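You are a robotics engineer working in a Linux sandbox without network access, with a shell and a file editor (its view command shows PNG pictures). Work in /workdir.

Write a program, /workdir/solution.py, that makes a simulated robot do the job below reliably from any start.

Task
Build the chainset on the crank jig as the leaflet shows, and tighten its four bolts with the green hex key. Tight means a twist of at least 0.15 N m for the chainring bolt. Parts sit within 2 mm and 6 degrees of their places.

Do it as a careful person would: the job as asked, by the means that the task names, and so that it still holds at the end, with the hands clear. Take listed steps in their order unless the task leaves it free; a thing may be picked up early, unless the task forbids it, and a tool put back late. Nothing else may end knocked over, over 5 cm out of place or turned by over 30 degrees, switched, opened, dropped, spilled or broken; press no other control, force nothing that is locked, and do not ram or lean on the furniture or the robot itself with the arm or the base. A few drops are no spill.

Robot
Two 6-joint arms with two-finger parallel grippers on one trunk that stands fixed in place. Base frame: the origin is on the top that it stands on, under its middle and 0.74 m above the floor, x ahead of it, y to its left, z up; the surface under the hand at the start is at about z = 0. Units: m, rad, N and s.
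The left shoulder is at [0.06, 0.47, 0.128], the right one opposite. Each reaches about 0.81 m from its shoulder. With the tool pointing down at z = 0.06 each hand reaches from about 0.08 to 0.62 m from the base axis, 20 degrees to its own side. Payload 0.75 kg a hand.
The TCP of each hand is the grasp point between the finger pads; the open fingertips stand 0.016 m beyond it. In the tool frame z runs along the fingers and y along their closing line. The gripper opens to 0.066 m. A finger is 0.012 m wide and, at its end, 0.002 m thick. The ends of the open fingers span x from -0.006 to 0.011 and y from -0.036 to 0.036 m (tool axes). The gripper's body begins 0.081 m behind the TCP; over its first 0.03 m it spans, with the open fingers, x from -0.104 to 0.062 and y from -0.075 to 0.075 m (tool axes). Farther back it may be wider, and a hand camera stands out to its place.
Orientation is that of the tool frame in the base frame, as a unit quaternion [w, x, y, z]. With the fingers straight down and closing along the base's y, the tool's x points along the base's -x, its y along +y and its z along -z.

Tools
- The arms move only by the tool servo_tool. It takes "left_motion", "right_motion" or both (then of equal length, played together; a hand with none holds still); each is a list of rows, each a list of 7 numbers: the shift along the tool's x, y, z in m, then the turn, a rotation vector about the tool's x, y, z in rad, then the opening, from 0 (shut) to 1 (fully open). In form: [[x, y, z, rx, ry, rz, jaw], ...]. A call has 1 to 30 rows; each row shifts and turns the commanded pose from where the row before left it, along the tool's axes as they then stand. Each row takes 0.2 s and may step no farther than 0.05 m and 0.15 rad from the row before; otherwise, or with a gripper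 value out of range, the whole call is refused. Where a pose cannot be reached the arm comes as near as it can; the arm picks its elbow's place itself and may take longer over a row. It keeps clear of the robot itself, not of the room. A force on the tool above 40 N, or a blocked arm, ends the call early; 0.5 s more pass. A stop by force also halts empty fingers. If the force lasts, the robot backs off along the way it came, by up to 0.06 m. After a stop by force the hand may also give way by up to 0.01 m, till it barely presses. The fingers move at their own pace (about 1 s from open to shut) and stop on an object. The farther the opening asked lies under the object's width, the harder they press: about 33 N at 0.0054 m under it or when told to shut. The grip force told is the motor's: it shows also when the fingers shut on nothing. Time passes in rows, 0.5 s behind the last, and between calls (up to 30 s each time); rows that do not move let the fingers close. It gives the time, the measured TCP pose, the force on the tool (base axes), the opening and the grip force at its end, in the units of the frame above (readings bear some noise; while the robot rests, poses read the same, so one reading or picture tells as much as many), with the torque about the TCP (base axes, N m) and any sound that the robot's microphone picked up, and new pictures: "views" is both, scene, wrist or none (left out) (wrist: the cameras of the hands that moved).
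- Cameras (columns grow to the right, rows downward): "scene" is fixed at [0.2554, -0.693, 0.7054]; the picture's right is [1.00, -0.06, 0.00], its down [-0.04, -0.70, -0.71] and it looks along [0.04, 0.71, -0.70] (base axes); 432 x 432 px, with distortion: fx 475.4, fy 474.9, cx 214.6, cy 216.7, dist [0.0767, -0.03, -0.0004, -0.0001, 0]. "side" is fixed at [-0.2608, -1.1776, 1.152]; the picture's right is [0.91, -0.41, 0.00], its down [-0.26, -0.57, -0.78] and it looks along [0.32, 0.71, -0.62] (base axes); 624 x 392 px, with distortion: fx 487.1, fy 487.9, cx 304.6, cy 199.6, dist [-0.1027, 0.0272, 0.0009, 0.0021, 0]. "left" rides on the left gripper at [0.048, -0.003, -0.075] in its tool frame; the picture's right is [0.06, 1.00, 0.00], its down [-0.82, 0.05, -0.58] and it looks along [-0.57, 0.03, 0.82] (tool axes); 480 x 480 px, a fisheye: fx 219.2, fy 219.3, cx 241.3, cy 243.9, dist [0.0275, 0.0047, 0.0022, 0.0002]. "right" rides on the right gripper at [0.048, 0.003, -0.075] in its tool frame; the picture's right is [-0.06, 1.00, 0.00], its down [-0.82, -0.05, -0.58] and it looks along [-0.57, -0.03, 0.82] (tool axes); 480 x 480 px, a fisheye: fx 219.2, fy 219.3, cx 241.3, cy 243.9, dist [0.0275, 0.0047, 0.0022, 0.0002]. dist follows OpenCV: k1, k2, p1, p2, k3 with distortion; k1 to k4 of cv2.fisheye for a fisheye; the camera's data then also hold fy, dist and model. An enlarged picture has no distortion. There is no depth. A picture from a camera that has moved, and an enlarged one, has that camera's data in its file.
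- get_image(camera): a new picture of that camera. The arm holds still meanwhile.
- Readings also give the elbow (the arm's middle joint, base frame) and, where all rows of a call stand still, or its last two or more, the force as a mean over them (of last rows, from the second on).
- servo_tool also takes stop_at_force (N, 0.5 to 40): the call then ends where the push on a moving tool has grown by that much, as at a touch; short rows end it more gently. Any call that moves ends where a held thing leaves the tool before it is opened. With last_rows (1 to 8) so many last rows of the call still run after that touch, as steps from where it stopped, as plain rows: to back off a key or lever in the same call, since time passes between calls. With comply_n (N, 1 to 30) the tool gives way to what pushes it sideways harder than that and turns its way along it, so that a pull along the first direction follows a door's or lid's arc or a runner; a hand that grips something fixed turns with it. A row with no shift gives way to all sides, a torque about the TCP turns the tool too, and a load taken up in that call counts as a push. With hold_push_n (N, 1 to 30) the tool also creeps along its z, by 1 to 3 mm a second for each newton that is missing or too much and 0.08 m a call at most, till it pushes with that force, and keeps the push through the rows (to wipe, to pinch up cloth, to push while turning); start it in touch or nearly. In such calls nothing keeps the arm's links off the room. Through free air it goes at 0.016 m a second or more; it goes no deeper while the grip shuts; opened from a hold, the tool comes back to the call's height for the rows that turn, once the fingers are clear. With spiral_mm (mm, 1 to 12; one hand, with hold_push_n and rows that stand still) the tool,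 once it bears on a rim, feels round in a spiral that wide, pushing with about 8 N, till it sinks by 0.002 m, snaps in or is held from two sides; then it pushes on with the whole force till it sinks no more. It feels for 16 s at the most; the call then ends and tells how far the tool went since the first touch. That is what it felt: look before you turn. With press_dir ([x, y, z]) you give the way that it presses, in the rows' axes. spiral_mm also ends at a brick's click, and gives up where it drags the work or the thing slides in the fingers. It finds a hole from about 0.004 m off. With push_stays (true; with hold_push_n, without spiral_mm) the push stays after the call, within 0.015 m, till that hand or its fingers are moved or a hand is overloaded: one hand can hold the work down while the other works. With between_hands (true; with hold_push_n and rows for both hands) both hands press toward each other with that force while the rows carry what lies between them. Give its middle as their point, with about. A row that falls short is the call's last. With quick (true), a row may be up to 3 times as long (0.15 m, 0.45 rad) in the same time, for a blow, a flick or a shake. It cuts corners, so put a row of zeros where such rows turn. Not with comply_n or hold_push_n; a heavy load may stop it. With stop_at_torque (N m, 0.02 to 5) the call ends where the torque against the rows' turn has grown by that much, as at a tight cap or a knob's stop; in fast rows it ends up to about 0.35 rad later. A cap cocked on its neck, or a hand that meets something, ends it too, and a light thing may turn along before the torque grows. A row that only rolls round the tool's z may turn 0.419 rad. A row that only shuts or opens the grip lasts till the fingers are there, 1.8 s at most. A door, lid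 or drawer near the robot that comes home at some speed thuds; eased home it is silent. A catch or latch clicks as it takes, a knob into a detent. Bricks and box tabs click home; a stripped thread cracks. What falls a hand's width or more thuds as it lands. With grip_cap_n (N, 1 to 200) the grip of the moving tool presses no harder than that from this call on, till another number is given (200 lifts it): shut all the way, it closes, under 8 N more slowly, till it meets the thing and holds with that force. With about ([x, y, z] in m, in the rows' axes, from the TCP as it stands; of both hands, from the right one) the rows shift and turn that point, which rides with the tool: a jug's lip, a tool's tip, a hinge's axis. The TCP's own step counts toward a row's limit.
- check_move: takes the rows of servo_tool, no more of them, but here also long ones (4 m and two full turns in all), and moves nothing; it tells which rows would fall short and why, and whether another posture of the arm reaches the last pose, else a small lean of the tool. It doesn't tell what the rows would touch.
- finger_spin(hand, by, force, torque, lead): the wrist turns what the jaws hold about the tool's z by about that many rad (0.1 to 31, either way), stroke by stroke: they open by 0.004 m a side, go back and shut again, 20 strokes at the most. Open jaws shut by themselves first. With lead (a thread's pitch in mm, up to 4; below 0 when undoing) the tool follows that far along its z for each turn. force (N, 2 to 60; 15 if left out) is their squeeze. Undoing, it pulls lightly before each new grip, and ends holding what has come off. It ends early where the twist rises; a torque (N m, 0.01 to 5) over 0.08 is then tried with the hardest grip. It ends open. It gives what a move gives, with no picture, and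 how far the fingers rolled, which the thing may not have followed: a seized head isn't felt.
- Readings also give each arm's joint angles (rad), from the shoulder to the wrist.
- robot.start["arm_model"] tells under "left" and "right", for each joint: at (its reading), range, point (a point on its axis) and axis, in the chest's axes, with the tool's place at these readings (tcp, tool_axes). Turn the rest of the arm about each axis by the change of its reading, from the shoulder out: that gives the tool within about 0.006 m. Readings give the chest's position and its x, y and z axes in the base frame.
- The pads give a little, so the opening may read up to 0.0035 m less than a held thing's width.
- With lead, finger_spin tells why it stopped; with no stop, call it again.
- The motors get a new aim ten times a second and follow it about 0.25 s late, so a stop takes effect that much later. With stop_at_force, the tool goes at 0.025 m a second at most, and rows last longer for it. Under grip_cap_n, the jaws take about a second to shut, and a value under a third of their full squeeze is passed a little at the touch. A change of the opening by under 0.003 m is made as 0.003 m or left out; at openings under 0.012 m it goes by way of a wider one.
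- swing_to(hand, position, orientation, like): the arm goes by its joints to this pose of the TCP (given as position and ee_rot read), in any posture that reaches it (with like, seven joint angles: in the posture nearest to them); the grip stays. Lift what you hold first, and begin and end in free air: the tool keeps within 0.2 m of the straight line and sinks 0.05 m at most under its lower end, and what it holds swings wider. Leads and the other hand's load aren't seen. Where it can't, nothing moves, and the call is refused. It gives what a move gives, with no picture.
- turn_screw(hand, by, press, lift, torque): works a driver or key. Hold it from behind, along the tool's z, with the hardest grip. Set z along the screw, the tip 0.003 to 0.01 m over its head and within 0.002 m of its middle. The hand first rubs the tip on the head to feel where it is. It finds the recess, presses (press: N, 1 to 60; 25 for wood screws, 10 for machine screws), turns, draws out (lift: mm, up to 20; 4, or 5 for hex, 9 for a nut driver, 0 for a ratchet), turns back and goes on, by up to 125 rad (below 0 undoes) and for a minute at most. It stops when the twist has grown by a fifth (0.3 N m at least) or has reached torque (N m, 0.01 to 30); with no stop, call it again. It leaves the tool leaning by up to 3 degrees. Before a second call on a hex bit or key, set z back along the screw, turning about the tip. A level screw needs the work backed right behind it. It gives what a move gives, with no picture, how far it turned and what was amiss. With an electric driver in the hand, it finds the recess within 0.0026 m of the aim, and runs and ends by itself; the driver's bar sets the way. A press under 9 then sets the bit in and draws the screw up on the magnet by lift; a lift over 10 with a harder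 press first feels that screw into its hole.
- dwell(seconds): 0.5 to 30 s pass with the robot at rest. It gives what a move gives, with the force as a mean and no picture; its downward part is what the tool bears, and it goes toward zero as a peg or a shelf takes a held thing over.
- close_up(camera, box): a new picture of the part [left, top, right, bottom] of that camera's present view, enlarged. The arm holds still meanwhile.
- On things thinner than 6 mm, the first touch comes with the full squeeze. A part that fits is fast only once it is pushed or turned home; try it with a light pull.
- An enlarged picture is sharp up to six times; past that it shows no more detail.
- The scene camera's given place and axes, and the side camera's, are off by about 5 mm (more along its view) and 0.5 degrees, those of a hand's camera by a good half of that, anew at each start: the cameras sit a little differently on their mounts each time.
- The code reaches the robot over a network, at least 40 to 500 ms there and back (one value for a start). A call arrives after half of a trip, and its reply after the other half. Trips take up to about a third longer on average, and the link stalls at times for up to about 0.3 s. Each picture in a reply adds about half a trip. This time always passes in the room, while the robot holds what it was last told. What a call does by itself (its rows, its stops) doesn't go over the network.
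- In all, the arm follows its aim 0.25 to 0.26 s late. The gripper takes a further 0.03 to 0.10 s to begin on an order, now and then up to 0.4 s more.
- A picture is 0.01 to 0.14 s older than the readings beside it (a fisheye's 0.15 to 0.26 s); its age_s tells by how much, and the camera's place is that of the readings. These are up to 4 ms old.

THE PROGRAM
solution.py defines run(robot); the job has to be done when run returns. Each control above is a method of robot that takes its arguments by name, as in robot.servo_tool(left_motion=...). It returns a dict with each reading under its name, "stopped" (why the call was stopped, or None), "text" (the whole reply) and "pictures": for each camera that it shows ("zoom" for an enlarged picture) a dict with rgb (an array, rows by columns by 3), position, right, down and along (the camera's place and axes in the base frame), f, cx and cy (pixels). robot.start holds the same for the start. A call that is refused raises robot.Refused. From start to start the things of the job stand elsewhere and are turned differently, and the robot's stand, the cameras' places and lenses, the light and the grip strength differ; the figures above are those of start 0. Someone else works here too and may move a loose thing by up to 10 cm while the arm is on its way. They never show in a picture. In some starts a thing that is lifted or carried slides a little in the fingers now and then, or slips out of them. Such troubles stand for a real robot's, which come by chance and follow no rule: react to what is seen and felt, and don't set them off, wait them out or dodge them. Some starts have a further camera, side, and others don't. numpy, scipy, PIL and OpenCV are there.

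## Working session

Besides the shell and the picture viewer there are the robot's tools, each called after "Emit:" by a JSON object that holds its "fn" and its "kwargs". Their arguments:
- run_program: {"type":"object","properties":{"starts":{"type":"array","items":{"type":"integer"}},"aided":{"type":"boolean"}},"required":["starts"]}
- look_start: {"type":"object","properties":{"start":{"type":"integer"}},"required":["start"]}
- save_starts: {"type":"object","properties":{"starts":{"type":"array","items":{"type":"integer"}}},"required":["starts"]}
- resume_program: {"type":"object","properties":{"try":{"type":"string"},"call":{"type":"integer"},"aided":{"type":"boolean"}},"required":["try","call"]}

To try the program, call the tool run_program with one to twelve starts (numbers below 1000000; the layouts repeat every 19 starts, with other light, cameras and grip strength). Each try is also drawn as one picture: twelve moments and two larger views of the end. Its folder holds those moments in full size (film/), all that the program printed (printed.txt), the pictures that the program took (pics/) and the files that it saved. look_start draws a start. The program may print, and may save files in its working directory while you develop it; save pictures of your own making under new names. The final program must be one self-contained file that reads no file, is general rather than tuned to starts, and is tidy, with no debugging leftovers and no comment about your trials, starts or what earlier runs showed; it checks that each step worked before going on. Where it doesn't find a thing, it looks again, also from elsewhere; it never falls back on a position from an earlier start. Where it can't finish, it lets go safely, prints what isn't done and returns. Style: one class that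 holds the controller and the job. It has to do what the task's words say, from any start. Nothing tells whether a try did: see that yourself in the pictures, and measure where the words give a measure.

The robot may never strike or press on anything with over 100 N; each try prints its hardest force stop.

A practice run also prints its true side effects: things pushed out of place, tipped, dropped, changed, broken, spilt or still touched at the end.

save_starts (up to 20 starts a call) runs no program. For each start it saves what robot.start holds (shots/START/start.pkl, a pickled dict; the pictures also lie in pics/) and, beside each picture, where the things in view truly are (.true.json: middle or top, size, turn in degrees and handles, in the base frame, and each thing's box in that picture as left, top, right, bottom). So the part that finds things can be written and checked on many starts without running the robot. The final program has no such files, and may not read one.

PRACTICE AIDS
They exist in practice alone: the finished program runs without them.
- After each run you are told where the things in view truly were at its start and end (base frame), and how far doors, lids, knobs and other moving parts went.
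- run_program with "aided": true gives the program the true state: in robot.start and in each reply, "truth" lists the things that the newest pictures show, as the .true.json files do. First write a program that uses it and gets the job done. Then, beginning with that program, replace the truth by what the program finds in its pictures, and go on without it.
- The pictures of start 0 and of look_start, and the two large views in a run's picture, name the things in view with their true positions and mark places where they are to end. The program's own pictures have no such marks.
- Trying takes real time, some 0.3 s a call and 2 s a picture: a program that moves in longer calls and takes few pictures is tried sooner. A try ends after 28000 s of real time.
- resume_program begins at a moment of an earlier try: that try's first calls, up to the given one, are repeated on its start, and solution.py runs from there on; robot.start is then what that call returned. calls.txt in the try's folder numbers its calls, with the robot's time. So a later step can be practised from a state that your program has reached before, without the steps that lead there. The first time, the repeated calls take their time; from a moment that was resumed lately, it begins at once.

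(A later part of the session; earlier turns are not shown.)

```bash
cd /workdir; cat src/f_look.py src/g_move.py
```

```text
    # ------------------------------------------------------------ looking

    def bench(self, without=()):
        return [piece(name, pose) for name, pose in self.places.items() if name not in without]

    def fixtures(self):
        """The robot's own parts that stand on the table."""
        return [piece('mast', at(*self.base[:2, 3]))] + [piece('foot', at(*self.foot(arm)[:2, 3]))
                                                         for arm in self.arms.values()]

    def hands(self):
        """Both hands and their loads."""
        return [p for arm in self.arms.values()
                for p in shifted([finger_shade(arm.opening)] + ([piece(arm.held, arm.grip)] if arm.held else []),
                                 self.tool(arm))]

    def screens(self, name=None):
        """All that can hide the named part."""
        return [p for p in self.hands() + self.bench() if p.name != name]

    def camera(self, arm):
        return self.tool(arm) @ self.eye(arm)

    def blur_at(self, arm, pose):
        """The doubt about the camera's pose, as a covariance in another frame."""
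        carry = adjoint(inv(pose) @ self.camera(arm))
        return carry @ arm.blur @ carry.T

    def sees(self, arm, tool, points, margin):
        """Which points the hand's camera has in view, past its fingers, when the tool has this pose."""
        points = apply(inv(tool @ self.eye(arm)), points)
        hidden = hidden_by(shifted([finger_shade(arm.opening)], inv(self.eye(arm))), points)
        return (norm(project(arm.lens, points) - arm.lens.centre) < arm.lens.size[0] / 2 - margin) & ~hidden

    def photo(self, arm, points, pad):
        """A close-up, by the hand's camera, of those of the points that the fingers leave in sight."""
        points = np.atleast_2d(points)
        shown = self.sees(arm, self.tool(arm), points, 30)
        points = apply(inv(self.camera(arm)), points[shown] if shown.any() else points)
        pixels = project(arm.lens, points)
        half = int(np.clip(np.ptp(pixels, axis=0).max() / 2 + arm.lens.f[0] * np.arctan(pad / norm(points).min()), 38, 140))
        middle = (pixels.min(0) + pixels.max(0) - arm.lens.size) / 2
        column, row = (arm.lens.size / 2 + unit(middle) * min(norm(middle), 232 - half)).astype(int).tolist()
        reply = self.robot.close_up(camera=arm.side, box=[column - half, row - half, column + half, row + half])
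        return view_of(reply['pictures']['zoom'])

    def take_bearings(self, arm, view, unsure=(), bent=False):
        """Tells from the known things in a picture where the camera is; an arm `bent` by a touch teaches nothing."""
        camera = self.camera(arm)
        slopes = self.foresee(arm, arm.joints)[1]
        arm.blur = 2 * (slopes @ self.error_cov @ slopes.T + SLACK * (5 if bent else 1))
        screens = self.hands() + [p for p in self.bench() if p.name in unsure]
        found = match(view, shifted(self.bench(unsure), inv(camera)), shifted(screens, inv(camera)), np.eye(4), arm.blur)
        if found.score < 0.3 or found.count < 40:
            return
        if not bent:
            self.learn(arm, arm.joints, camera, arm.blur, found, SLACK)
        arm.trim = inv(self.links(arm, arm.joints)[-1]) @ camera @ inv(found.motion) @ inv(self.eye(arm))
        arm.blur = np.linalg.inv(np.linalg.inv(4 * found.cov) + np.linalg.inv(arm.blur))

    def study_fingers(self, arm):
        """Tells from the fingers' outline how the camera sits on the hand."""
        view = self.photo(arm, apply(self.tool(arm), (0, 0, 0)), arm.opening + 12)
        mount = arm.slot[12:]
        prior = 2 * self.error_cov[np.ix_(mount, mount)] + SLACK
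        found = match(view, shifted([finger_outline(arm.opening)], inv(self.eye(arm))), [], np.eye(4), prior)
        if found.score > 0.6:
            self.learn(arm, None, self.eye(arm), prior, found, 0.02 * SLACK)
            arm.trim = np.eye(4)
        return found.score > 0.6

    def find_board(self, pictures):
        """Tells from the fixed cameras' pictures where the robot stands from the board."""
        kit, trials = self.bench(), []
        for view in [view_of(picture) for name, picture in pictures.items() if name not in self.arms]:
            yaws = [at(yaw=yaw * DEG) for yaw in range(0, 360, 2)]
            for score, pose in sweep(view, view.read, kit, [], level_grid((350, 0, 18), 560, 4), yaws, 1):
                seen = inv(view.read) @ pose
                found = match(view, shifted(kit, seen), [], seen, np.diag([8, 8, 6, 0.01, 0.01, 0.025]) ** 2)
                trials.append((score + found.score, pose @ nudge(found.step)))
        score, pose = max(trials, key=lambda trial: trial[0], default=(0, np.eye(4)))
        self.base = inv(at(*pose[:2, 3], 0, bearing(pose[:, 0])))
        return score > 0.42

    def measure(self, arm, view, name, guess, spread):
        """The pose of a part near a guess, and how well the picture bears it out."""
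        back, pivot = inv(self.camera(arm)), frame(apply(guess, MIDDLES[kind_of(name)]))
        prior = np.diag(np.square(spread)) + self.blur_at(arm, pivot)
        found = match(view, [piece(name, back @ guess)], shifted(self.screens(name), back), back @ pivot, prior)
        return inv(back) @ found.motion @ back @ guess, found.score

    def identify(self, arm, view, name, point, span):
        """As `measure`, for a part that rests in any way within `span` of a point."""
        kind, camera, heights = kind_of(name), self.camera(arm), self.ground([name])[0]
        levels, cell, spread = (2, 20, 42, 62), 2.2, (3, 3, 8, 0.08, 0.08, 0.05)
        if kind in ROUND:
            levels, areas = np.unique(height_at(heights, level_grid(point, 16, 1)), return_counts=True)
            levels, cell, spread = levels[(areas > 60) & (levels < 80)], 0.4, (0.4, 0.4, 0.2, 0.02, 0.02, 0.06)
        trials = []
        for level in levels:
            ray = camera[:3, 3] - point
            grid = level_grid(point + ray * (level + 5 - point[2]) / ray[2], span + 30 * cell, cell)
            poses = [at(z=level, yaw=yaw * DEG) @ rest for rest, yaws in RESTS[kind] for yaw in yaws]
            for score, pose in sweep(view, camera, [piece(name, np.eye(4))], self.screens(name), grid, poses, 2):
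                under = height_at(heights, circle(4.5, apply(pose, MIDDLES[kind])[:2]))
                if kind not in ROUND or np.mean(under == level) > 0.25:
                    trials.append((score, pose))
        found = [(None, 0.0)]
        for score, pose in sorted(trials, key=lambda trial: -trial[0])[:1 if kind in ROUND else 3]:
            pose, fit = self.measure(arm, view, name, pose, spread)
            found.append((pose, (score + fit) / 2 if kind == 'bolt' else fit))
        return max(found, key=lambda trial: trial[1])

    def at_hand(self, points):
        """Which points lie on the part of the bench from which things can be taken."""
        feet = np.min([norm(points[..., :2] - self.foot(arm)[:2, 3]) for arm in self.arms.values()], 0)
        ahead = apply(inv(self.base), points)[..., 0]
        return (points[..., 2] < 76) & (points[..., 1] < LEAFLET_FOOT) & (ahead > 30) & (feet > 112)

    def in_sight(self, arm, view, points):
        """Which points of the bench a picture shows."""
        back = inv(self.camera(arm))
        shown = in_picture(view, apply(back, points)) & self.at_hand(points)
        shown[shown] = self.sees(arm, self.tool(arm), points[shown], 35)
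        shown[shown] = ~hidden_by(shifted(self.screens() + self.fixtures(), back), apply(back, points[shown]), 1.5)
        return shown

    def suspects(self, arm, view, name, spot, heights):
        """Points round a spot at which a wide picture, and close-ups of its specks, seem to show such a part."""
        trials = []
        if kind_of(name) in ROUND:
            grid, eye = draped(heights, level_grid(spot, 260, 1.5)), self.camera(arm)
            for row, col in specks(view, apply(inv(eye), grid), grid[..., 2], self.in_sight(arm, view, grid))[:6]:
                ray = eye[:3, 3] - grid[row, col]
                point = grid[row, col] + 5 * ray / ray[2]
                trials.append(self.identify(arm, self.photo(arm, point, 24), name, point, 10))
        else:
            trials.append(self.identify(arm, view, name, spot, 150))
        return [apply(pose, MIDDLES[kind_of(name)]) for pose, score in sorted(trials, key=lambda trial: -trial[1])
                if score > SURE]

    def search(self, names):
        """Looks from one place after another, the likeliest first, for these parts of one kind; true if it finds all."""
        missing, heights = list(names), terrain(self.bench())[0]
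        centre, spread = (self.lost[names[0]], 50) if names[0] in self.lost else (RACK, 220)
        cells = draped(self.ground()[0], level_grid((0, 0, 0), 520, 8))
        unseen = self.at_hand(cells) * (1 + (norm(cells - centre) / spread) ** 2 / 4) ** -2
        for roll in (0, 1, -1) * 4:
            likely = cv2.GaussianBlur(unseen, (0, 0), 8, borderType=cv2.BORDER_CONSTANT)
            spot = cells[np.unravel_index(likely.argmax(), likely.shape)]
            arm = self.hover(spot, 280, roll)
            view = self.photo(arm, spot, 220)
            self.take_bearings(arm, view)
            unseen *= np.where(self.in_sight(arm, view, cells), 0.15, 1 - 0.5 * (norm(cells - spot) < 90))
            for point in self.suspects(arm, view, missing[0], spot, heights):
                small = kind_of(missing[0]) in ROUND
                arm = self.hover(point, 190 if small else 240, roll)
                view = self.photo(arm, point, 40 if small else 130)
                self.take_bearings(arm, view)
                pose, score = self.identify(arm, view, missing[0], point, 12 if small else 50)
                if score > SURE + 0.06:
                    self.places[missing.pop(0)] = pose
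                if not missing:
                    return True
        return False

    def lose(self, name, pose):
        """Notes that a part is no longer where it was thought to be."""
        self.places.pop(name, None)
        self.seated.discard(name)
        self.lost[name] = apply(pose, MIDDLES[kind_of(name)])

    def look_at(self, arm, name, pose):
        view = self.photo(arm, outline(name, pose), 28)
        self.take_bearings(arm, view, [name])
        return view

    def check_place(self, arm, name, spread):
        """Looks at a part where it should lie, and notes where it does."""
        guess, kind = self.places[name], kind_of(name)
        view = self.look_at(arm, name, guess)
        if kind == 'bolt' and name not in self.seated:
            pose, score = self.identify(arm, view, name, apply(guess, MIDDLES[kind]), 2.5 * spread[0])
        else:
            pose, score = self.measure(arm, view, name, guess, spread)
        if score < FITS[kind].sure:
            self.lose(name, guess)
            raise RuntimeError(f'{name} is no longer where it was')
        self.places[name] = pose

    def check_seat(self, arm, name, seat):
        """Looks whether a part sits in its seat; if not, it counts as lost, or as lying where it is seen."""
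        fit, self.places[name] = FITS[kind_of(name)], seat
        pose, score = self.measure(arm, self.look_at(arm, name, seat), name, seat, (0.6, 0.6, 2, 0.02, 0.02, 0.015))
        miss = np.abs(apply(inv(seat) @ pose, fit.bores) - fit.bores)
        if score < fit.sure:
            del self.places[name]
        elif norm(miss[:, :2]).max() < fit.off[0] and miss[:, 2].max() < fit.off[1]:
            self.seated.add(name)
        else:
            self.places[name] = pose
        return name in self.seated

    def measure_grip(self, arm, viewer, view):
        """Corrects how the held part is thought to lie in the fingers by a picture of either hand's camera."""
        fit, back, pads = FITS[kind_of(arm.held)], inv(self.camera(viewer)), self.tool(arm) @ PADS
        screens = shifted(self.bench() + shifted([finger_shade(arm.opening + 2.5)], self.tool(arm)), back)
        ray, doubt, trials = inv(back @ pads)[:3, 3], arm.doubt + CREEP, []
        fuzz = block_diag(np.outer(ray, ray), 6 * (np.eye(3) - np.outer(unit(ray), unit(ray)))) * fit.fuzz ** 2
        own_blur, other_blur = (self.blur_at(either, pads) * (viewer is not arm) for either in (arm, viewer))
        for swing, widen in [(0, 0)] + [(swing, 0.6) for swing in (0, 0.35, -0.35, 0.7, -0.7, 1.1, -1.1)]:
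            if swing and (viewer is not arm or max(trial[0] for trial in trials) > fit.sure + 0.03):
                break
            prior = doubt + own_blur + other_blur + 0.5 * GRIP_DOUBT + widen * SLIP + 0.05 * fuzz
            guess = back @ pads @ frame(turn=EY * swing) @ inv(PADS) @ arm.grip
            found = match(view, [piece(arm.held, guess)], screens, back @ pads, prior)
            trials.append((found.score - 0.05 * widen - 0.03 * abs(swing), swing, *evidence(found, prior)))
        score, swing, step, noise = max(trials, key=lambda trial: trial[0])
        if score > fit.sure - 0.04:
            step, noise = six_of(nudge(step) @ frame(turn=EY * swing)), noise + fuzz + own_blur + other_blur
            doubt = doubt + SLIP * np.clip(step @ np.linalg.solve(doubt + noise, step) / 14 - 1, 0, 4)
            pull = np.linalg.solve(doubt + noise, step)
            arm.grip = PADS @ nudge(doubt @ pull) @ inv(PADS) @ arm.grip
            arm.trim = arm.trim @ PADS @ nudge(own_blur @ pull) @ inv(PADS)
            arm.doubt = doubt - doubt @ np.linalg.solve(doubt + noise, doubt)
        elif viewer is arm and kind_of(arm.held) not in ROUND:
            raise RuntimeError(f'{arm.held} is not to be seen in the fingers')

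    def check_load(self, arm, below, bent=False):
        """Looks at the held part and the pose below that it is to have; gives the pose that it has."""
        if arm.opening < 4:
            raise RuntimeError(f'{arm.held} has left the fingers')
        trim, watcher = arm.trim, self.other(arm)
        if arm.held == 'key' and arm.grip[2, 2] < -0.7:
            view = self.photo(arm, below[:3, 3], 60)
        else:
            view = self.photo(arm, np.vstack([outline(arm.held, p) for p in (self.tool(arm) @ arm.grip, below)]), 16)
            self.measure_grip(arm, arm, view)
        self.take_bearings(arm, view, bent=bent)
        if watcher.watching:
            view = self.photo(watcher, apply(self.tool(arm) @ arm.grip, [(0, 0, -12), (0, 0, 14)]), 24)
            self.take_bearings(watcher, view)
            self.measure_grip(arm, watcher, view)
        pose = self.tool(arm) @ arm.grip
        if bent:
            arm.trim = trim
        return pose

    # ------------------------------------------------------------ moving

    def ground(self, without=()):
        return terrain(self.bench(without) + self.fixtures())

    def ease(self, arm, tool):
        return leeway(arm.side, self.joints_for(arm, tool))

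    def play(self, arm, aims, rest=1):
        """Sends the motors a run of aims (joint angles), a row each."""
        rows, jaw, arm.watching = [], float(arm.jaw / FULL_OPENING), False
        for aim in aims:
            step = six_of(inv(arm.command) @ forward(arm.side, np.clip(aim, JOINT_LOW + 0.02, JOINT_HIGH - 0.02)))
            parts = int(max(norm(step[:3]) / 48, norm(step[3:]) / (0.145 if norm(step[:5]) > 1e-8 else 0.4))) + 1
            for way in [arm.command @ nudge(step * (k + 1) / parts) for k in range(parts)]:
                rows.append((six_of(inv(arm.command) @ way) * np.repeat([0.001, 1], 3)).round(8).tolist() + [jaw])
                arm.command = way
        rows += [[0.0] * 6 + [jaw]] * rest
        for first in range(0, len(rows), 30):
            reply = self.note(self.robot.servo_tool(**{arm.side + '_motion': rows[first:first + 30]}))
            if reply['stopped'] or 'out of reach' in reply['text']:
                arm.command = read_pose(reply, arm.side)
                raise RuntimeError(f'the {arm.side} arm did not finish a move')

    def steer(self, arm, path, rest=1, free=True):
        """Takes the joints through these readings, with their aims leading by their play and droop."""
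        if not passable(path):
            raise RuntimeError(f'the {arm.side} arm cannot reach a pose on its way')
        aims, turned_at, way = [], arm.joints, np.zeros(6)
        for joints in path:
            going = (np.abs(joints - turned_at) > 0.4 * SCATTER) | ((joints - turned_at) * way > 0)
            way, turned_at = np.where(going, np.sign(joints - turned_at), way), np.where(going, joints, turned_at)
            aims.append(joints + lead(joints, way) + arm.droop + arm.lag * way)
        self.play(arm, aims, rest)
        if free:
            short = np.clip(path[-1] - arm.joints, -0.02, 0.02)
            arm.droop = np.clip(arm.droop + 0.35 * np.abs(way) * short, -0.04, 0.04)
            arm.lag = np.clip(arm.lag + 0.1 * way * short, -2 * SCATTER, 2 * SCATTER)

    def set_jaw(self, arm, opening):
        rest = 2 + int(abs(opening - arm.opening) / 12)
        arm.jaw = min(opening, FULL_OPENING)
        self.play(arm, [], rest)

    def within_reach(self, arm, tool):
        """Joint readings for a pose on the way, drawn toward the shoulder if it lies too far; or None."""
        inward = unit((self.foot(arm) - tool)[:3, 3] * (1, 1, 0))
        for shift in range(0, 150, 3):
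            joints = self.joints_for(arm, frame(inward * shift) @ tool)
            if joints is not None and joints[2] > 0.4 and joints[4] < JOINT_HIGH[4] - 0.03:
                return joints
        return None

    def line(self, arm, start, goal, pace):
        step = six_of(inv(start) @ goal)
        count = int(max(norm(step[:3]), 250 * norm(step[3:])) / pace) + 1
        return [self.within_reach(arm, start @ nudge(step * (k + 1) / count)) for k in range(count)]

    def slide(self, arm, goal, pace=10.0, free=True):
        """Moves the tool in a straight line, by `pace` millimetres a row."""
        self.steer(arm, self.line(arm, self.tool(arm), goal, pace), free=free)

    def sink(self, arm, goal, within, tries, free=False):
        """Takes the tool to a goal's height by the shoulder alone."""
        for _ in range(tries):
            short = (self.tool(arm) - goal)[2, 3]
            if abs(short) > within:
                rate = (self.tool(arm, arm.joints + 1e-3 * SHOULDER_ONLY) - self.tool(arm))[2, 3] / 1e-3
                turns = np.linspace(0, short / rate, int(abs(short) / 3) + 3)[1:]
                self.steer(arm, [arm.joints - SHOULDER_ONLY * turn for turn in turns], free=free)

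    def twist(self, arm, by, point=(0, 0, 0)):
        """Turns the motors' aim about the tool's z through a point of the tool."""
        turns = np.linspace(0, by, int(abs(by) / 0.39) + 3)[1:]
        self.play(arm, [backward(arm.side, arm.command @ about(point, turn)) for turn in turns])

    def route(self, arm, goal):
        """A path for the tool and its load to a pose in free air, over all that stands between and round the mast."""
        start, end = self.tool(arm), self.within_reach(arm, goal)
        if end is None:
            return [None]
        step = six_of(inv(start) @ goal)
        count = int(max(norm(step[:3]) / 24, norm(step[3:]) / 0.09, np.abs(end - arm.joints).max() / 0.09)) + 1
        shares = np.linspace(0, 1, 3 * count + 1)
        shares = 0.5 * shares + 0.5 * np.sin(shares * np.pi / 2) ** 2
        direct = [self.tool(arm, arm.joints + (end - arm.joints) * share) for share in shares]
        points = np.vstack([HAND_POINTS, finger_points(max(arm.opening, arm.jaw)),
                            outline(arm.held, arm.grip) if arm.held else np.zeros((0, 3))])
        heights, routes = self.ground()[10], []
        for bulge in (0, 50, 110, 180):
            poses = [at(y=bulge * np.sin(np.pi * share) ** 0.7) @ pose for share, pose in zip(shares.clip(0, 0.999999), direct)]
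            cruise = max(pose[2, 3] + 16 - headroom(heights, apply(pose, points)) for pose in poses)
            routes.append((cruise + 0.3 * bulge, [at(z=max(0, cruise - pose[2, 3])) @ pose for pose in poses[::3]]))
        for _, poses in sorted(routes, key=lambda route: route[0]):
            path = self.line(arm, start, poses[0], 15) + [self.within_reach(arm, pose) for pose in poses[1:]]
            path += self.line(arm, poses[-1], self.tool(arm, end), 15)
            if passable(path):
                break
        return path

    def travel(self, arm, goal):
        self.steer(arm, self.route(arm, goal))

    def upright(self, arm, point, roll, lean=0.0, carried=(0, 0, 0)):
        """The tool pointing down, rolled against the arm's plane, with one of its points at a place."""
        pose = hand_pose((0, 0, 0), bearing(point - self.foot(arm)[:3, 3]) - roll, lean)
        return frame(point - apply(pose, carried)) @ pose

    def hover(self, point, height, roll=0.0):
        """Brings a free hand's camera to a height, as nearly over a point as it can; gives that arm."""
        heights, options = self.ground()[10], []
        points = np.vstack([HAND_POINTS, finger_points(FULL_OPENING)])
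        for arm, back, forth, swing in itertools.product(self.arms.values(), range(-120, 400, 30), (0, 60, -60, 140, -140),
                                                         (0, 0.7, -0.7, 1.6, -1.6)):
            outward = (point - self.foot(arm)[:3, 3]) * (1, 1, 0)
            place = np.r_[point[:2], height] - back * unit(outward) + forth * EY
            cost = np.hypot(back, forth) + 30 * abs(swing) + 0.1 * norm(self.tool(arm)[:3, 3] - place)
            options += [] if arm.held else [(cost, arm, place, swing)]
        for _, arm, place, swing in sorted(options, key=lambda option: option[0]):
            pose = self.upright(arm, place, roll + swing, 0.1, arm.mount[:3, 3])
            if (self.strain(arm, pose, 0) < np.inf and headroom(heights, apply(pose, points)) > 18
                    and headroom(heights, apply(at(y=-25) @ pose, points)) > 18 and passable(self.route(arm, pose))):
                self.park(self.other(arm))
                arm.jaw = FULL_OPENING
                self.travel(arm, pose)
                return arm
        raise RuntimeError('no hand finds a place to look from')

    def stand_by(self, arm, point):
        """Brings the hand's camera to where it sees a point from the side, clear of the hand that works there."""
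        ground, worker, options = self.ground(), self.other(arm), []
        home, hand = bearing(self.foot(arm)[:3, 3] - point), shifted([finger_shade(worker.opening, 3)], self.tool(worker))
        for side, swing, lean, (out, up) in itertools.product(np.arange(-1.2, 1.3, 0.3), (0.3, -0.3, 0.7, -0.7),
                                                              (0.65, 0.9, 1.05), ((165, 125), (140, 135))):
            place = point + np.r_[polar(out, home + side), up]
            pose = hand_pose((0, 0, 0), home + side + swing, lean)
            pose = frame(place - (pose @ arm.mount)[:3, 3]) @ pose
            cost = self.strain(arm, pose, 0) + 0.3 * abs(side) + up / 30
            if cost < np.inf and self.sees(arm, pose, [point], 50).all():
                across = abs(unit(place - point) @ self.tool(worker)[:3, 1]) * (worker.held != 'key')
                hidden = hidden_by(shifted(hand, frame(-place)), point - place + np.outer((0, 6, 12), EZ)).sum()
                options.append((cost + 2 * across + hidden + crowding(ground, pose, finger_points(FULL_OPENING)), pose))
        for cost, pose in sorted(options, key=lambda option: option[0]):
            if cost < np.inf and hands_apart(pose, self.tool(worker)) > 50:
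                arm.jaw = 30
                if apart(pose, self.tool(arm), 150) > 12:
                    self.travel(arm, pose)
                arm.watching = True
                return

    def park(self, arm):
        goal = nudge(self.errors[:6]) @ self.base @ PARKED[arm.side]
        if apart(self.tool(arm), goal, 150) > 40:
            self.travel(arm, goal)

    def settle(self, arm, goal, point, limits, above=0.0, tries=8):
        """Trims the joints till a point of the tool is within `limits` (level, height, tilt, yaw) of its goal.

        The joints stick and slip, so as few as possible are moved. With `above` the tool stays so much short
        of the goal along the way that the shoulder alone would take it.
        """
        weights = 1 / np.array(limits)[[0, 0, 1, 2, 2, 3]]
        for tries_left in range(tries, -1, -1):
            tool = self.tool(arm)
            axes = np.array([link[:3, :3] @ axis for link, axis in zip(self.links(arm, arm.joints), JOINT_AXES)])
            levers = apply(tool, point) - np.array(self.links(arm, arm.joints))[:6, :3, 3]
            slopes = np.c_[np.cross(axes, levers), axes].T
            sinking = slopes[:, 1] / slopes[2, 1]
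            miss = np.r_[apply(goal, point) - apply(tool, point), six_of(goal @ inv(tool))[3:]] + above * sinking
            scale = np.diag(weights)
            if above:
                scale[:2, 2] = -weights[:2] * sinking[:2]
            miss, slopes = scale @ miss, scale @ slopes
            if max(norm(miss[:2]), abs(miss[2]), norm(miss[3:5]), abs(miss[5])) < 1 or not tries_left:
                return bool(tries_left)
            options = []
            for used in list(itertools.product((0, 1), repeat=6))[1:]:
                turns = np.linalg.lstsq(slopes * used, miss, rcond=None)[0]
                options.append((np.sum((miss - slopes @ turns) ** 2) + 0.15 * np.sum((slopes * used * SCATTER) ** 2), turns))
            turns = min(options, key=lambda option: option[0])[1]
            self.steer(arm, [arm.joints + turns])
```

```bash
cd /workdir; cat src/h_handle.py src/i_bolts.py
```

```text
    # ------------------------------------------------------------ planning

    def strain(self, arm, tool, rise):
        """A cost for how hard a pose, and one above it, is to reach, and for how near the arm comes to the mast."""
        joints = self.joints_for(arm, tool) if tool[2, 2] < 0.3 else None
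        ease = leeway(arm.side, joints)
        if ease > 0.07 and rise:
            ease = min(ease, self.ease(arm, at(z=rise) @ tool) + 0.05)
        if ease > 0.07:
            forearm = np.linspace(SHOULDER[arm.side], apply(inv(self.base) @ tool, -HAND * EZ), 20)
            ease = min(ease, (norm(forearm[:, :2]).min() - 95) / 100)
        return 6 * max(0, 0.4 - ease) + 0.05 * abs(joints[5]) if ease > 0.07 else np.inf

    def picks(self, name, ground):
        """The ways in which either arm can take a part from where it lies, the best first."""
        kind, pose, found = kind_of(name), self.places[name], []
        for (number, (tool, width, cost)), gap in itertools.product(enumerate(pinches(kind, pose)), (5, 2.5)):
            cost += (5 - gap) / 4 + crowding(ground, tool, finger_points(width + 2 * gap))
            found += [Record(cost=cost + self.strain(arm, tool, 30), arm=arm, name=name, number=number, tool=tool,
                             grip=grip_of(kind, pose, tool), width=width, gap=gap, from_top=False)
                      for arm in self.arms.values() if cost < np.inf]
        return sorted((pick for pick in found if pick.cost < np.inf), key=lambda pick: pick.cost)

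    def placing(self, arm, grip, width, seats, drops, ground, least=np.inf):
        """The best of the seats for a part that is held so, and how far above it the fingers have to let go."""
        best = Record(cost=least, seat=None, drop=0)
        for seat, extra in seats:
            tool = seat @ inv(grip)
            cost = extra + self.strain(arm, tool, 25) if extra < best.cost else np.inf
            if cost < best.cost:
                squeeze, drop = min((crowding(ground, at(z=drop) @ tool, finger_points(width + 4)) + 0.1 * drop, drop)
                                    for drop in drops)
                if cost + squeeze < best.cost:
                    best = Record(cost=cost + squeeze, seat=seat, drop=drop)
        return best

    def plan(self, name, seats, least=np.inf):
        """The best pick for taking a part from where it lies to one of the seats, or None."""
        ground, best = self.ground({name} - {'crank'}), None
        for pick in self.picks(name, ground)[:300]:
            place = self.placing(pick.arm, pick.grip, pick.width, seats, FITS[kind_of(name)].drops, ground, least - pick.cost)
            if place.seat is not None:
                best, least = pick, pick.cost + place.cost
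        return best

    def stopovers(self, name, seats, ground):
        """Free places, each with a cost, from which a part can be taken straight to one of its seats."""
        kind = kind_of(name)
        if kind in LARGE:
            return [(STANDS[kind] @ at(yaw=k * np.pi / 2), 0) for k in range(4 if kind in RIMS else 1)]
        rest, onward, found = RESTS[kind][0][0], [], []
        for (tool, width, cost), arm in itertools.product(pinches(kind, rest)[:36], self.arms.values()):
            cost += self.placing(arm, grip_of(kind, rest, tool), width, seats, FITS[kind].drops, ground).cost
            onward.append((cost, arm, tool, finger_points(width + 10)))
        onward = sorted(onward, key=lambda way: way[0])[:4]
        for x, y, yaw in itertools.product(range(-140, 141, 40), (5, 30, 55), range(0, 360, 20)):
            spot = at(x, y, BOARD_TOP, yaw * DEG)
            if height_at(ground[10], apply(spot, 1.5 * outline(name, rest))).max() <= BOARD_TOP:
                found.append((spot @ rest, min(cost + self.strain(arm, spot @ tool, 30) + crowding(ground, spot @ tool, fingers)
                                               for cost, arm, tool, fingers in onward)))
        return sorted(found, key=lambda seat: seat[1])

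    # ------------------------------------------------------------ taking and placing

    def pinch(self, pick):
        """Brings the open fingers round a part from close by, looking at it on the way, and shuts them."""
        arm, name, goal, kind = pick.arm, pick.name, pick.tool, kind_of(pick.name)
        for back, spread in ((16, (3, 3, 0.5, 0.01, 0.01, 0.06)), (9, (0.7, 0.7, 0.3, 0.01, 0.01, 0.02))):
            self.check_place(arm, name, np.maximum(spread, (kind == 'key') * np.repeat([1.5, 0.02], 3)))
            tools = pinches(kind, self.places[name], pick.from_top)
            goal = tools[pick.number % len(tools)][0]
            if apart(goal, pick.tool, 30) > 8:
                raise RuntimeError(f'{name} has moved')
            arm.jaw = pick.width + 2 * pick.gap
            self.slide(arm, frame(back * way_out(goal)) @ goal)
        if way_out(goal) is EZ:
            self.settle(arm, goal, PADS[:3, 3], (0.9, 3, 0.025, 0.03), above=9, tries=4)
            self.sink(arm, at(z=-0.7) @ goal, 1.3, 6, free=True)
        else:
            self.slide(arm, goal, 5)
            self.settle(arm, goal, PADS[:3, 3], (1.2, 1, 0.02, 0.03), tries=4)
        slip = (inv(self.tool(arm) @ PADS) @ goal @ PADS)[:3, 3] * (1, 0, 1)
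        self.set_jaw(arm, 0)
        if not pick.width - 4 < arm.opening < pick.width + 2:
            raise RuntimeError(f'the fingers missed {name}')
        arm.held, arm.grip, arm.doubt = name, frame(slip) @ grip_of(kind, self.places.pop(name), goal), GRIP_DOUBT
        self.seated.discard(name)

    def take(self, pick):
        """Fetches a part, lifts it and looks at how it is held."""
        if pick is None:
            raise RuntimeError('no hand can take the part where it lies')
        arm = pick.arm
        self.park(self.other(arm))
        arm.jaw = max(pick.width + 2 * pick.gap, 30)
        self.travel(arm, frame(42 * way_out(pick.tool)) @ pick.tool)
        self.pinch(pick)
        self.slide(arm, at(z=50 if pick.name == 'key' else 25) @ self.tool(arm), 6)
        self.check_load(arm, self.tool(arm) @ arm.grip)

    def approach(self, arm, seats, drops, above):
        """Carries the held part to a height over the seat that its grip suits best; gives that placing."""
        for _ in range(4):
            grip = arm.grip
            place = self.placing(arm, grip, arm.opening + 1, seats, drops, self.ground())
            if place.seat is None:
                break
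            goal = at(z=above) @ place.seat @ inv(grip)
            if apart(goal, self.tool(arm), 150) > 60:
                self.park(self.other(arm))
                self.travel(arm, goal)
            else:
                self.slide(arm, goal)
            self.check_load(arm, at(z=above - 14) @ place.seat)
            if apart(grip, arm.grip, 30) < 4:
                return place
            seats = [(place.seat, -1), *seats]
        raise RuntimeError(f'{arm.held} lies badly in the fingers')

    def thread(self, arm, mouth, depth, sway):
        """Aims the load at the pose where it enters, bears down and wiggles; true once it has gone `depth` in."""
        fit, press = FITS[kind_of(arm.held)], 3 if arm.held in RIMS else 4.5
        middle = np.mean(fit.bores, 0)
        self.settle(arm, mouth @ inv(arm.grip), apply(arm.grip, middle), fit.aim, above=3.5, tries=5)
        self.sink(arm, at(z=-press) @ mouth @ inv(arm.grip), 1.5, 2)
        for radius in (0, 1.0, 2.2):
            if radius or sway > 0.1:
                poses = [at(*polar(radius * np.sin(np.pi * t), 6 * np.pi * t), -press)
                         @ about(apply(mouth, middle), sway * np.sin(2 * np.pi * t)) for t in np.linspace(0, 1, 29)]
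                self.steer(arm, [self.within_reach(arm, pose @ mouth @ inv(arm.grip)) for pose in poses], free=False)
            miss = apply(inv(mouth) @ self.check_load(arm, mouth, bent=True), fit.bores) - fit.bores
            if norm(miss[:, :2]).max() > 3.5:
                break
            if np.sort(miss[:, 2])[:2].max() < -depth and norm(miss[:, :2]).max() < min(fit.off[0], 2.5):
                return True
        self.slide(arm, at(z=12) @ self.tool(arm), 5, free=False)
        return False

    def fit_on(self, arm, seats):
        """Threads the held part on to what it sits on, and lets it go there; false if it will not go."""
        name, fit = arm.held, FITS[kind_of(arm.held)]
        for _ in range(5):
            place = self.approach(arm, seats, fit.drops, fit.entry + 14)
            seats, mouth = [(place.seat, -1), *seats], at(z=fit.entry) @ place.seat
            self.slide(arm, at(z=5) @ mouth @ inv(arm.grip), 5)
            if name in BOLTS and not self.other(arm).watching:
                self.stand_by(self.other(arm), mouth[:3, 3])
            self.check_load(arm, mouth)
            if self.thread(arm, mouth, min(1.6, 0.45 * fit.entry), 0.012):
                self.slide(arm, at(z=place.drop - 0.5) @ place.seat @ inv(arm.grip), 3, free=False)
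                self.let_go(arm)
                if not self.check_seat(self.other(arm) if self.other(arm).watching else arm, name, place.seat):
                    self.lose(name, place.seat)
                return True
        return False

    def lay_down(self, arm, seats):
        """Sets the held part down on the board: at one of the seats or, failing that, just as it hangs."""
        name, ground, drops = arm.held, self.ground(), (0, 1, 2.5)
        loose = self.placing(arm, arm.grip, arm.opening + 1, seats, drops, ground).seat is None
        if loose:
            points = np.vstack([outline(name, arm.grip), finger_points(arm.opening + 8)])
            tools = [self.upright(arm, np.array([x, y, 0]), roll, carried=apply(arm.grip, MIDDLES[kind_of(name)]))
                     for x, y, roll in itertools.product(range(-240, 241, 40), (30, 60), (0, 1.5, -1.5))]
            tools = [at(z=1.5 - headroom(ground[10], apply(tool, points))) @ tool for tool in tools]
            goal = min(tools, key=lambda tool: self.strain(arm, tool, 20) + tool[2, 3] / 3)
            self.park(self.other(arm))
            self.travel(arm, at(z=14) @ goal)
        else:
            place = self.approach(arm, seats, drops, 14)
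            goal = at(z=place.drop + 0.3) @ place.seat @ inv(arm.grip)
        self.slide(arm, at(z=4) @ goal, 5)
        self.sink(arm, goal, 1, 2)
        self.let_go(arm)
        if loose:
            self.lose(name, self.places[name])

    def let_go(self, arm):
        """Opens the fingers as far as there is room, and takes them away."""
        tool, ground = self.tool(arm), self.ground()
        gap = next((gap for gap in (16, 10) if crowding(ground, tool, finger_points(arm.opening + gap)) < 1.5), 6.5)
        self.places[arm.held], arm.held = tool @ arm.grip, None
        self.set_jaw(arm, arm.opening + gap)
        self.slide(arm, frame(24 * way_out(tool)) @ tool, 6)
        self.set_jaw(arm, 46)

    def advance(self, name, seats):
        """Takes a part one step nearer to its seat, from wherever it is; true once it is seen to sit there."""
        holder, fit, seat = self.holder(name), FITS[kind_of(name)], seats[0][0]
        if holder:
            suits = self.placing(holder, holder.grip, holder.opening + 1, seats, fit.drops, self.ground()).seat is not None
            if not (suits and self.fit_on(holder, seats)):
                self.lay_down(holder, self.stopovers(name, seats, self.ground()))
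        elif name not in self.places:
            middle = apply(seat, MIDDLES[kind_of(name)])
            if norm(self.lost.get(name, RACK) - middle) < fit.entry + 25:
                self.check_seat(self.hover(middle, 230), name, seat)
            if name not in self.places and not self.search([name]):
                raise RuntimeError(f'{name} cannot be found')
        elif name in BOLTS and norm(apply(inv(seat) @ self.places[name], [(0, 0, 0), (0, 0, 18)])[:, :2]).max() < 4:
            self.places[name] = self.places[name] if name in self.seated else seat
            self.seated.add(name)
        elif name not in self.seated:
            ground = self.ground([name])
            self.take(self.plan(name, seats, 4 if name in BOLTS else 7)
                      or self.plan(name, [*seats, *self.stopovers(name, seats, ground)])
                      or next(iter(self.picks(name, ground)), None))
        return name in self.seated

    def recover(self):
        """After a mishap: notes what the hands have lost, and takes them clear of the work."""
        for arm in sorted(self.arms.values(), key=lambda arm: bool(arm.held)):
            self.play(arm, [], 2)
            self.places.pop(arm.held, None)
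            if arm.held and arm.opening < 4:
                self.lose(arm.held, self.tool(arm) @ arm.grip)
                arm.held = None
            if not arm.held and arm.jaw < 12:
                self.set_jaw(arm, max(arm.opening + 7, 13))
            if apart(self.tool(arm), self.base @ PARKED[arm.side], 150) > 60:
                self.slide(arm, frame(24 * (EZ if arm.held else way_out(self.tool(arm)))) @ self.tool(arm), 6, free=False)

    def persist(self, step, *args):
        """Repeats a step till it tells that its work is done, recovering from mishaps in between."""
        mishaps, cleared = [], 0
        for _ in range(30):
            try:
                if len(mishaps) > cleared:
                    self.recover()
                    cleared = len(mishaps)
                if step(*args):
                    return
            except RuntimeError as mishap:
                mishaps.append(str(mishap))
                if len(mishaps) > 9 or mishaps[-4:] == [str(mishap)] * 4:
                    raise
        raise RuntimeError('it took too many tries')

    # ------------------------------------------------------------ bolts and key

    def built(self, without):
        """The terrain as it will be with the rings on the crank."""
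        places = {**self.places, **{name: seats_of(kind_of(name), post)[0][0] for name, post in ORDER}}
        return terrain([piece(name, pose) for name, pose in places.items() if name != without] + self.fixtures())

    def clear_away(self, name):
        """Takes a bolt one step away from where the rings would shut it in; true once it lies clear."""
        ground, seats = self.built(name), seats_of('bolt', BOLTS[name])
        if self.holder(name):
            return self.lay_down(self.holder(name), self.stopovers(name, seats, ground))
        if name not in self.places:
            return not (name in self.lost and self.search([name]))
        now, then = ([pick.cost for pick in self.picks(name, g)] + [np.inf] for g in (self.ground([name]), ground))
        return then[0] <= max(now[0], 1.5) or self.take(self.plan(name, self.stopovers(name, seats, ground)))

    def check_height(self, arm, name):
        """Looks at a bolt in its post; gives how far it has yet to go down, and how far it went since the last look."""
        seat = self.places[name]
        self.check_place(arm, name, (0.1, 0.1, 3, 0.01, 0.01, 0.01))
        gone = (seat - self.places[name])[2, 3]
        self.places[name] = at(z=-gone) @ seat
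        return (self.places[name] - JIG_HUB)[2, 3] - BOLT_HOME, gone

    def start_bolt(self, name):
        """Sets a bolt in its post and runs it nearly down with the fingers; true once that is done."""
        if not self.advance(name, seats_of('bolt', BOLTS[name])):
            return False
        arm = self.arms['left']
        self.park(self.other(arm))
        arm.jaw = 24

        def over_head(rise):
            return self.upright(arm, apply(self.places[name], (0, 0, BOLT_SHANK + 2 + TIP_Z + rise)), -2.75)

        self.travel(arm, over_head(22))
        self.check_height(arm, name)
        self.slide(arm, over_head(2), 6)
        for _ in range(14):
            to_go, gone = self.check_height(arm, name)
            down = to_go < (1.3 if gone > 0.3 else 2.5)
            if down:
                break
            turn = min((to_go - 0.7) * 2 * np.pi / PITCH, 5.5)
            self.settle(arm, over_head(0), (0, 0, TIP_Z), (0.9, 1.3, 0.025, 0.15), tries=3)
            self.set_jaw(arm, 10)
            self.sink(arm, over_head(-1.2), 0.3, 1)
            self.twist(arm, turn)
            self.set_jaw(arm, 22)
            self.twist(arm, -turn)
        self.slide(arm, over_head(22), 6)
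        return down

    def hand_over(self, giver):
        """Passes the key, upright, between the right hand at its handle's end and the left hand above it."""
        taker, (left, right) = self.other(giver), self.arms.values()
        options, ground, home = [], self.ground(), bearing((self.foot(right) - self.foot(left))[:3, 3])
        for number, (tool, width, cost) in enumerate(pinches('key', np.eye(4), taker is left)):
            tools = {taker.side: tool, giver.side: inv(giver.grip)}
            if taker is right:
                cost += self.placing(right, inv(tool), width, seats_of('key'), [0], ground).cost
            if tools['left'][:3, 0] @ tools['right'][:3, 3] > 5:
                for x, y, turn in itertools.product(range(-180, 61, 40), (0, 50), (0, 0.3, -0.3, 0.6, -0.6)):
                    key = at(x, y, 100, home + turn - bearing(-tools['right'][:3, 2]))
                    strain = self.strain(left, key @ tools['left'], 45) + sum(
                        self.strain(right, key @ tools['right'] @ at(z=-back), 0) for back in (0, 90))
                    options.append(Record(cost=cost + strain + abs(turn) / 2, arm=taker, name='key', number=number,
                                          key=key, tool=tool, width=width, gap=8, from_top=taker is left))
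        pick = min(options, key=lambda option: option.cost)
        self.park(taker)
        self.travel(giver, pick.key @ inv(giver.grip))
        self.check_load(giver, pick.key)
        self.places['key'] = self.tool(giver) @ giver.grip
        pick.tool, taker.jaw = self.places['key'] @ pick.tool, 40
        aside = {'left': at(-80, 0, 45), 'right': frame(90 * way_out(self.tool(right) if giver is right else pick.tool))}
        self.travel(taker, aside[taker.side] @ pick.tool)
        self.slide(taker, frame(40 * way_out(pick.tool)) @ pick.tool, 15)
        self.pinch(pick)
        giver.held, parting = None, self.tool(giver)
        self.set_jaw(giver, 36)
        self.slide(giver, frame(40 * way_out(parting)) @ parting, 8)
        self.slide(giver, aside[giver.side] @ parting, 15)
        self.park(giver)
        self.measure_grip(taker, taker, self.photo(taker, outline('key', self.tool(taker) @ taker.grip), 20))

    def fetch_key(self):
        """Brings the key one step nearer to the left hand, which alone reaches all four bolts from above."""
        right = self.arms['right']
        if right.held:
            self.hand_over(right)
        elif 'key' in self.places:
            self.take(self.plan('key', seats_of('key')))
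        else:
            self.advance('key', seats_of('key'))

    def draw_key(self, name):
        """Eases the key off and draws it out, watching that the chainset does not come up with it."""
        left, right = self.arms.values()
        seat, tip = self.places[name], left.grip[:3, 3]
        for _ in range(8):
            for _ in range(10):
                if left.torque > -0.08:
                    self.twist(left, -0.05 - 0.2 * max(left.torque, 0), tip)
            self.twist(left, 0.06, tip)
            low = self.tool(left)
            self.slide(left, at(z=8) @ low, 1.5, free=False)
            pose, score = self.measure(right, self.look_at(right, name, seat), name, seat, (0.5, 0.5, 3, 0.02, 0.02, 0.01))
            if score > FITS['bolt'].sure and (pose - seat)[2, 3] < 1.2:
                return self.slide(left, at(z=22) @ low, 4, free=False)
            self.slide(left, at(z=-2) @ low, 2, free=False)
        raise RuntimeError('the key sticks')

    def tighten(self, name):
        """Sets the key in a bolt and gives it one stroke; true once the bolt is tight and down."""
        left, right = self.arms.values()
        if name not in self.seated:
            raise RuntimeError(f'{name} is out of its place')
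        if not left.held:
            return self.fetch_key()
        head = apply(self.places[name], (0, 0, BOLT_SHANK + BOLT_HEAD))

        def over_head(rise, roll=-2.3):
            return self.upright(left, head + rise * EZ, roll, carried=left.grip[:3, 3])

        self.travel(left, over_head(25, 0.6))
        self.stand_by(right, head)
        left.doubt = np.diag([1.5, 1, 2.5, 0.03, 0.05, 0.01]) ** 2
        for rise, roll in ((25, 0.6), (22, -0.9), (18, -2.3), (5, -2.3)):
            self.slide(left, over_head(rise, roll), 30 if rise > 10 else 6)
            self.check_load(left, frame(head))
        if norm(left.grip[:2, 3]) > 7:
            return self.hand_over(left)
        if not self.thread(left, over_head(0) @ left.grip, 2, 0.6):
            return False
        self.sink(left, over_head(-7), 0.5, 1)
        while left.torque < TIGHT and left.joints[5] < 2.7:
            self.twist(left, 0.3 if left.torque < 0.15 else 0.1, left.grip[:3, 3])
        tight = left.torque >= TIGHT
        self.draw_key(name)
        return self.check_height(right, name)[0] < 2.2 and tight

    def put_key_back(self):
        left = self.arms['left']
        return self.hand_over(left) if left.held else self.advance('key', seats_of('key'))
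```

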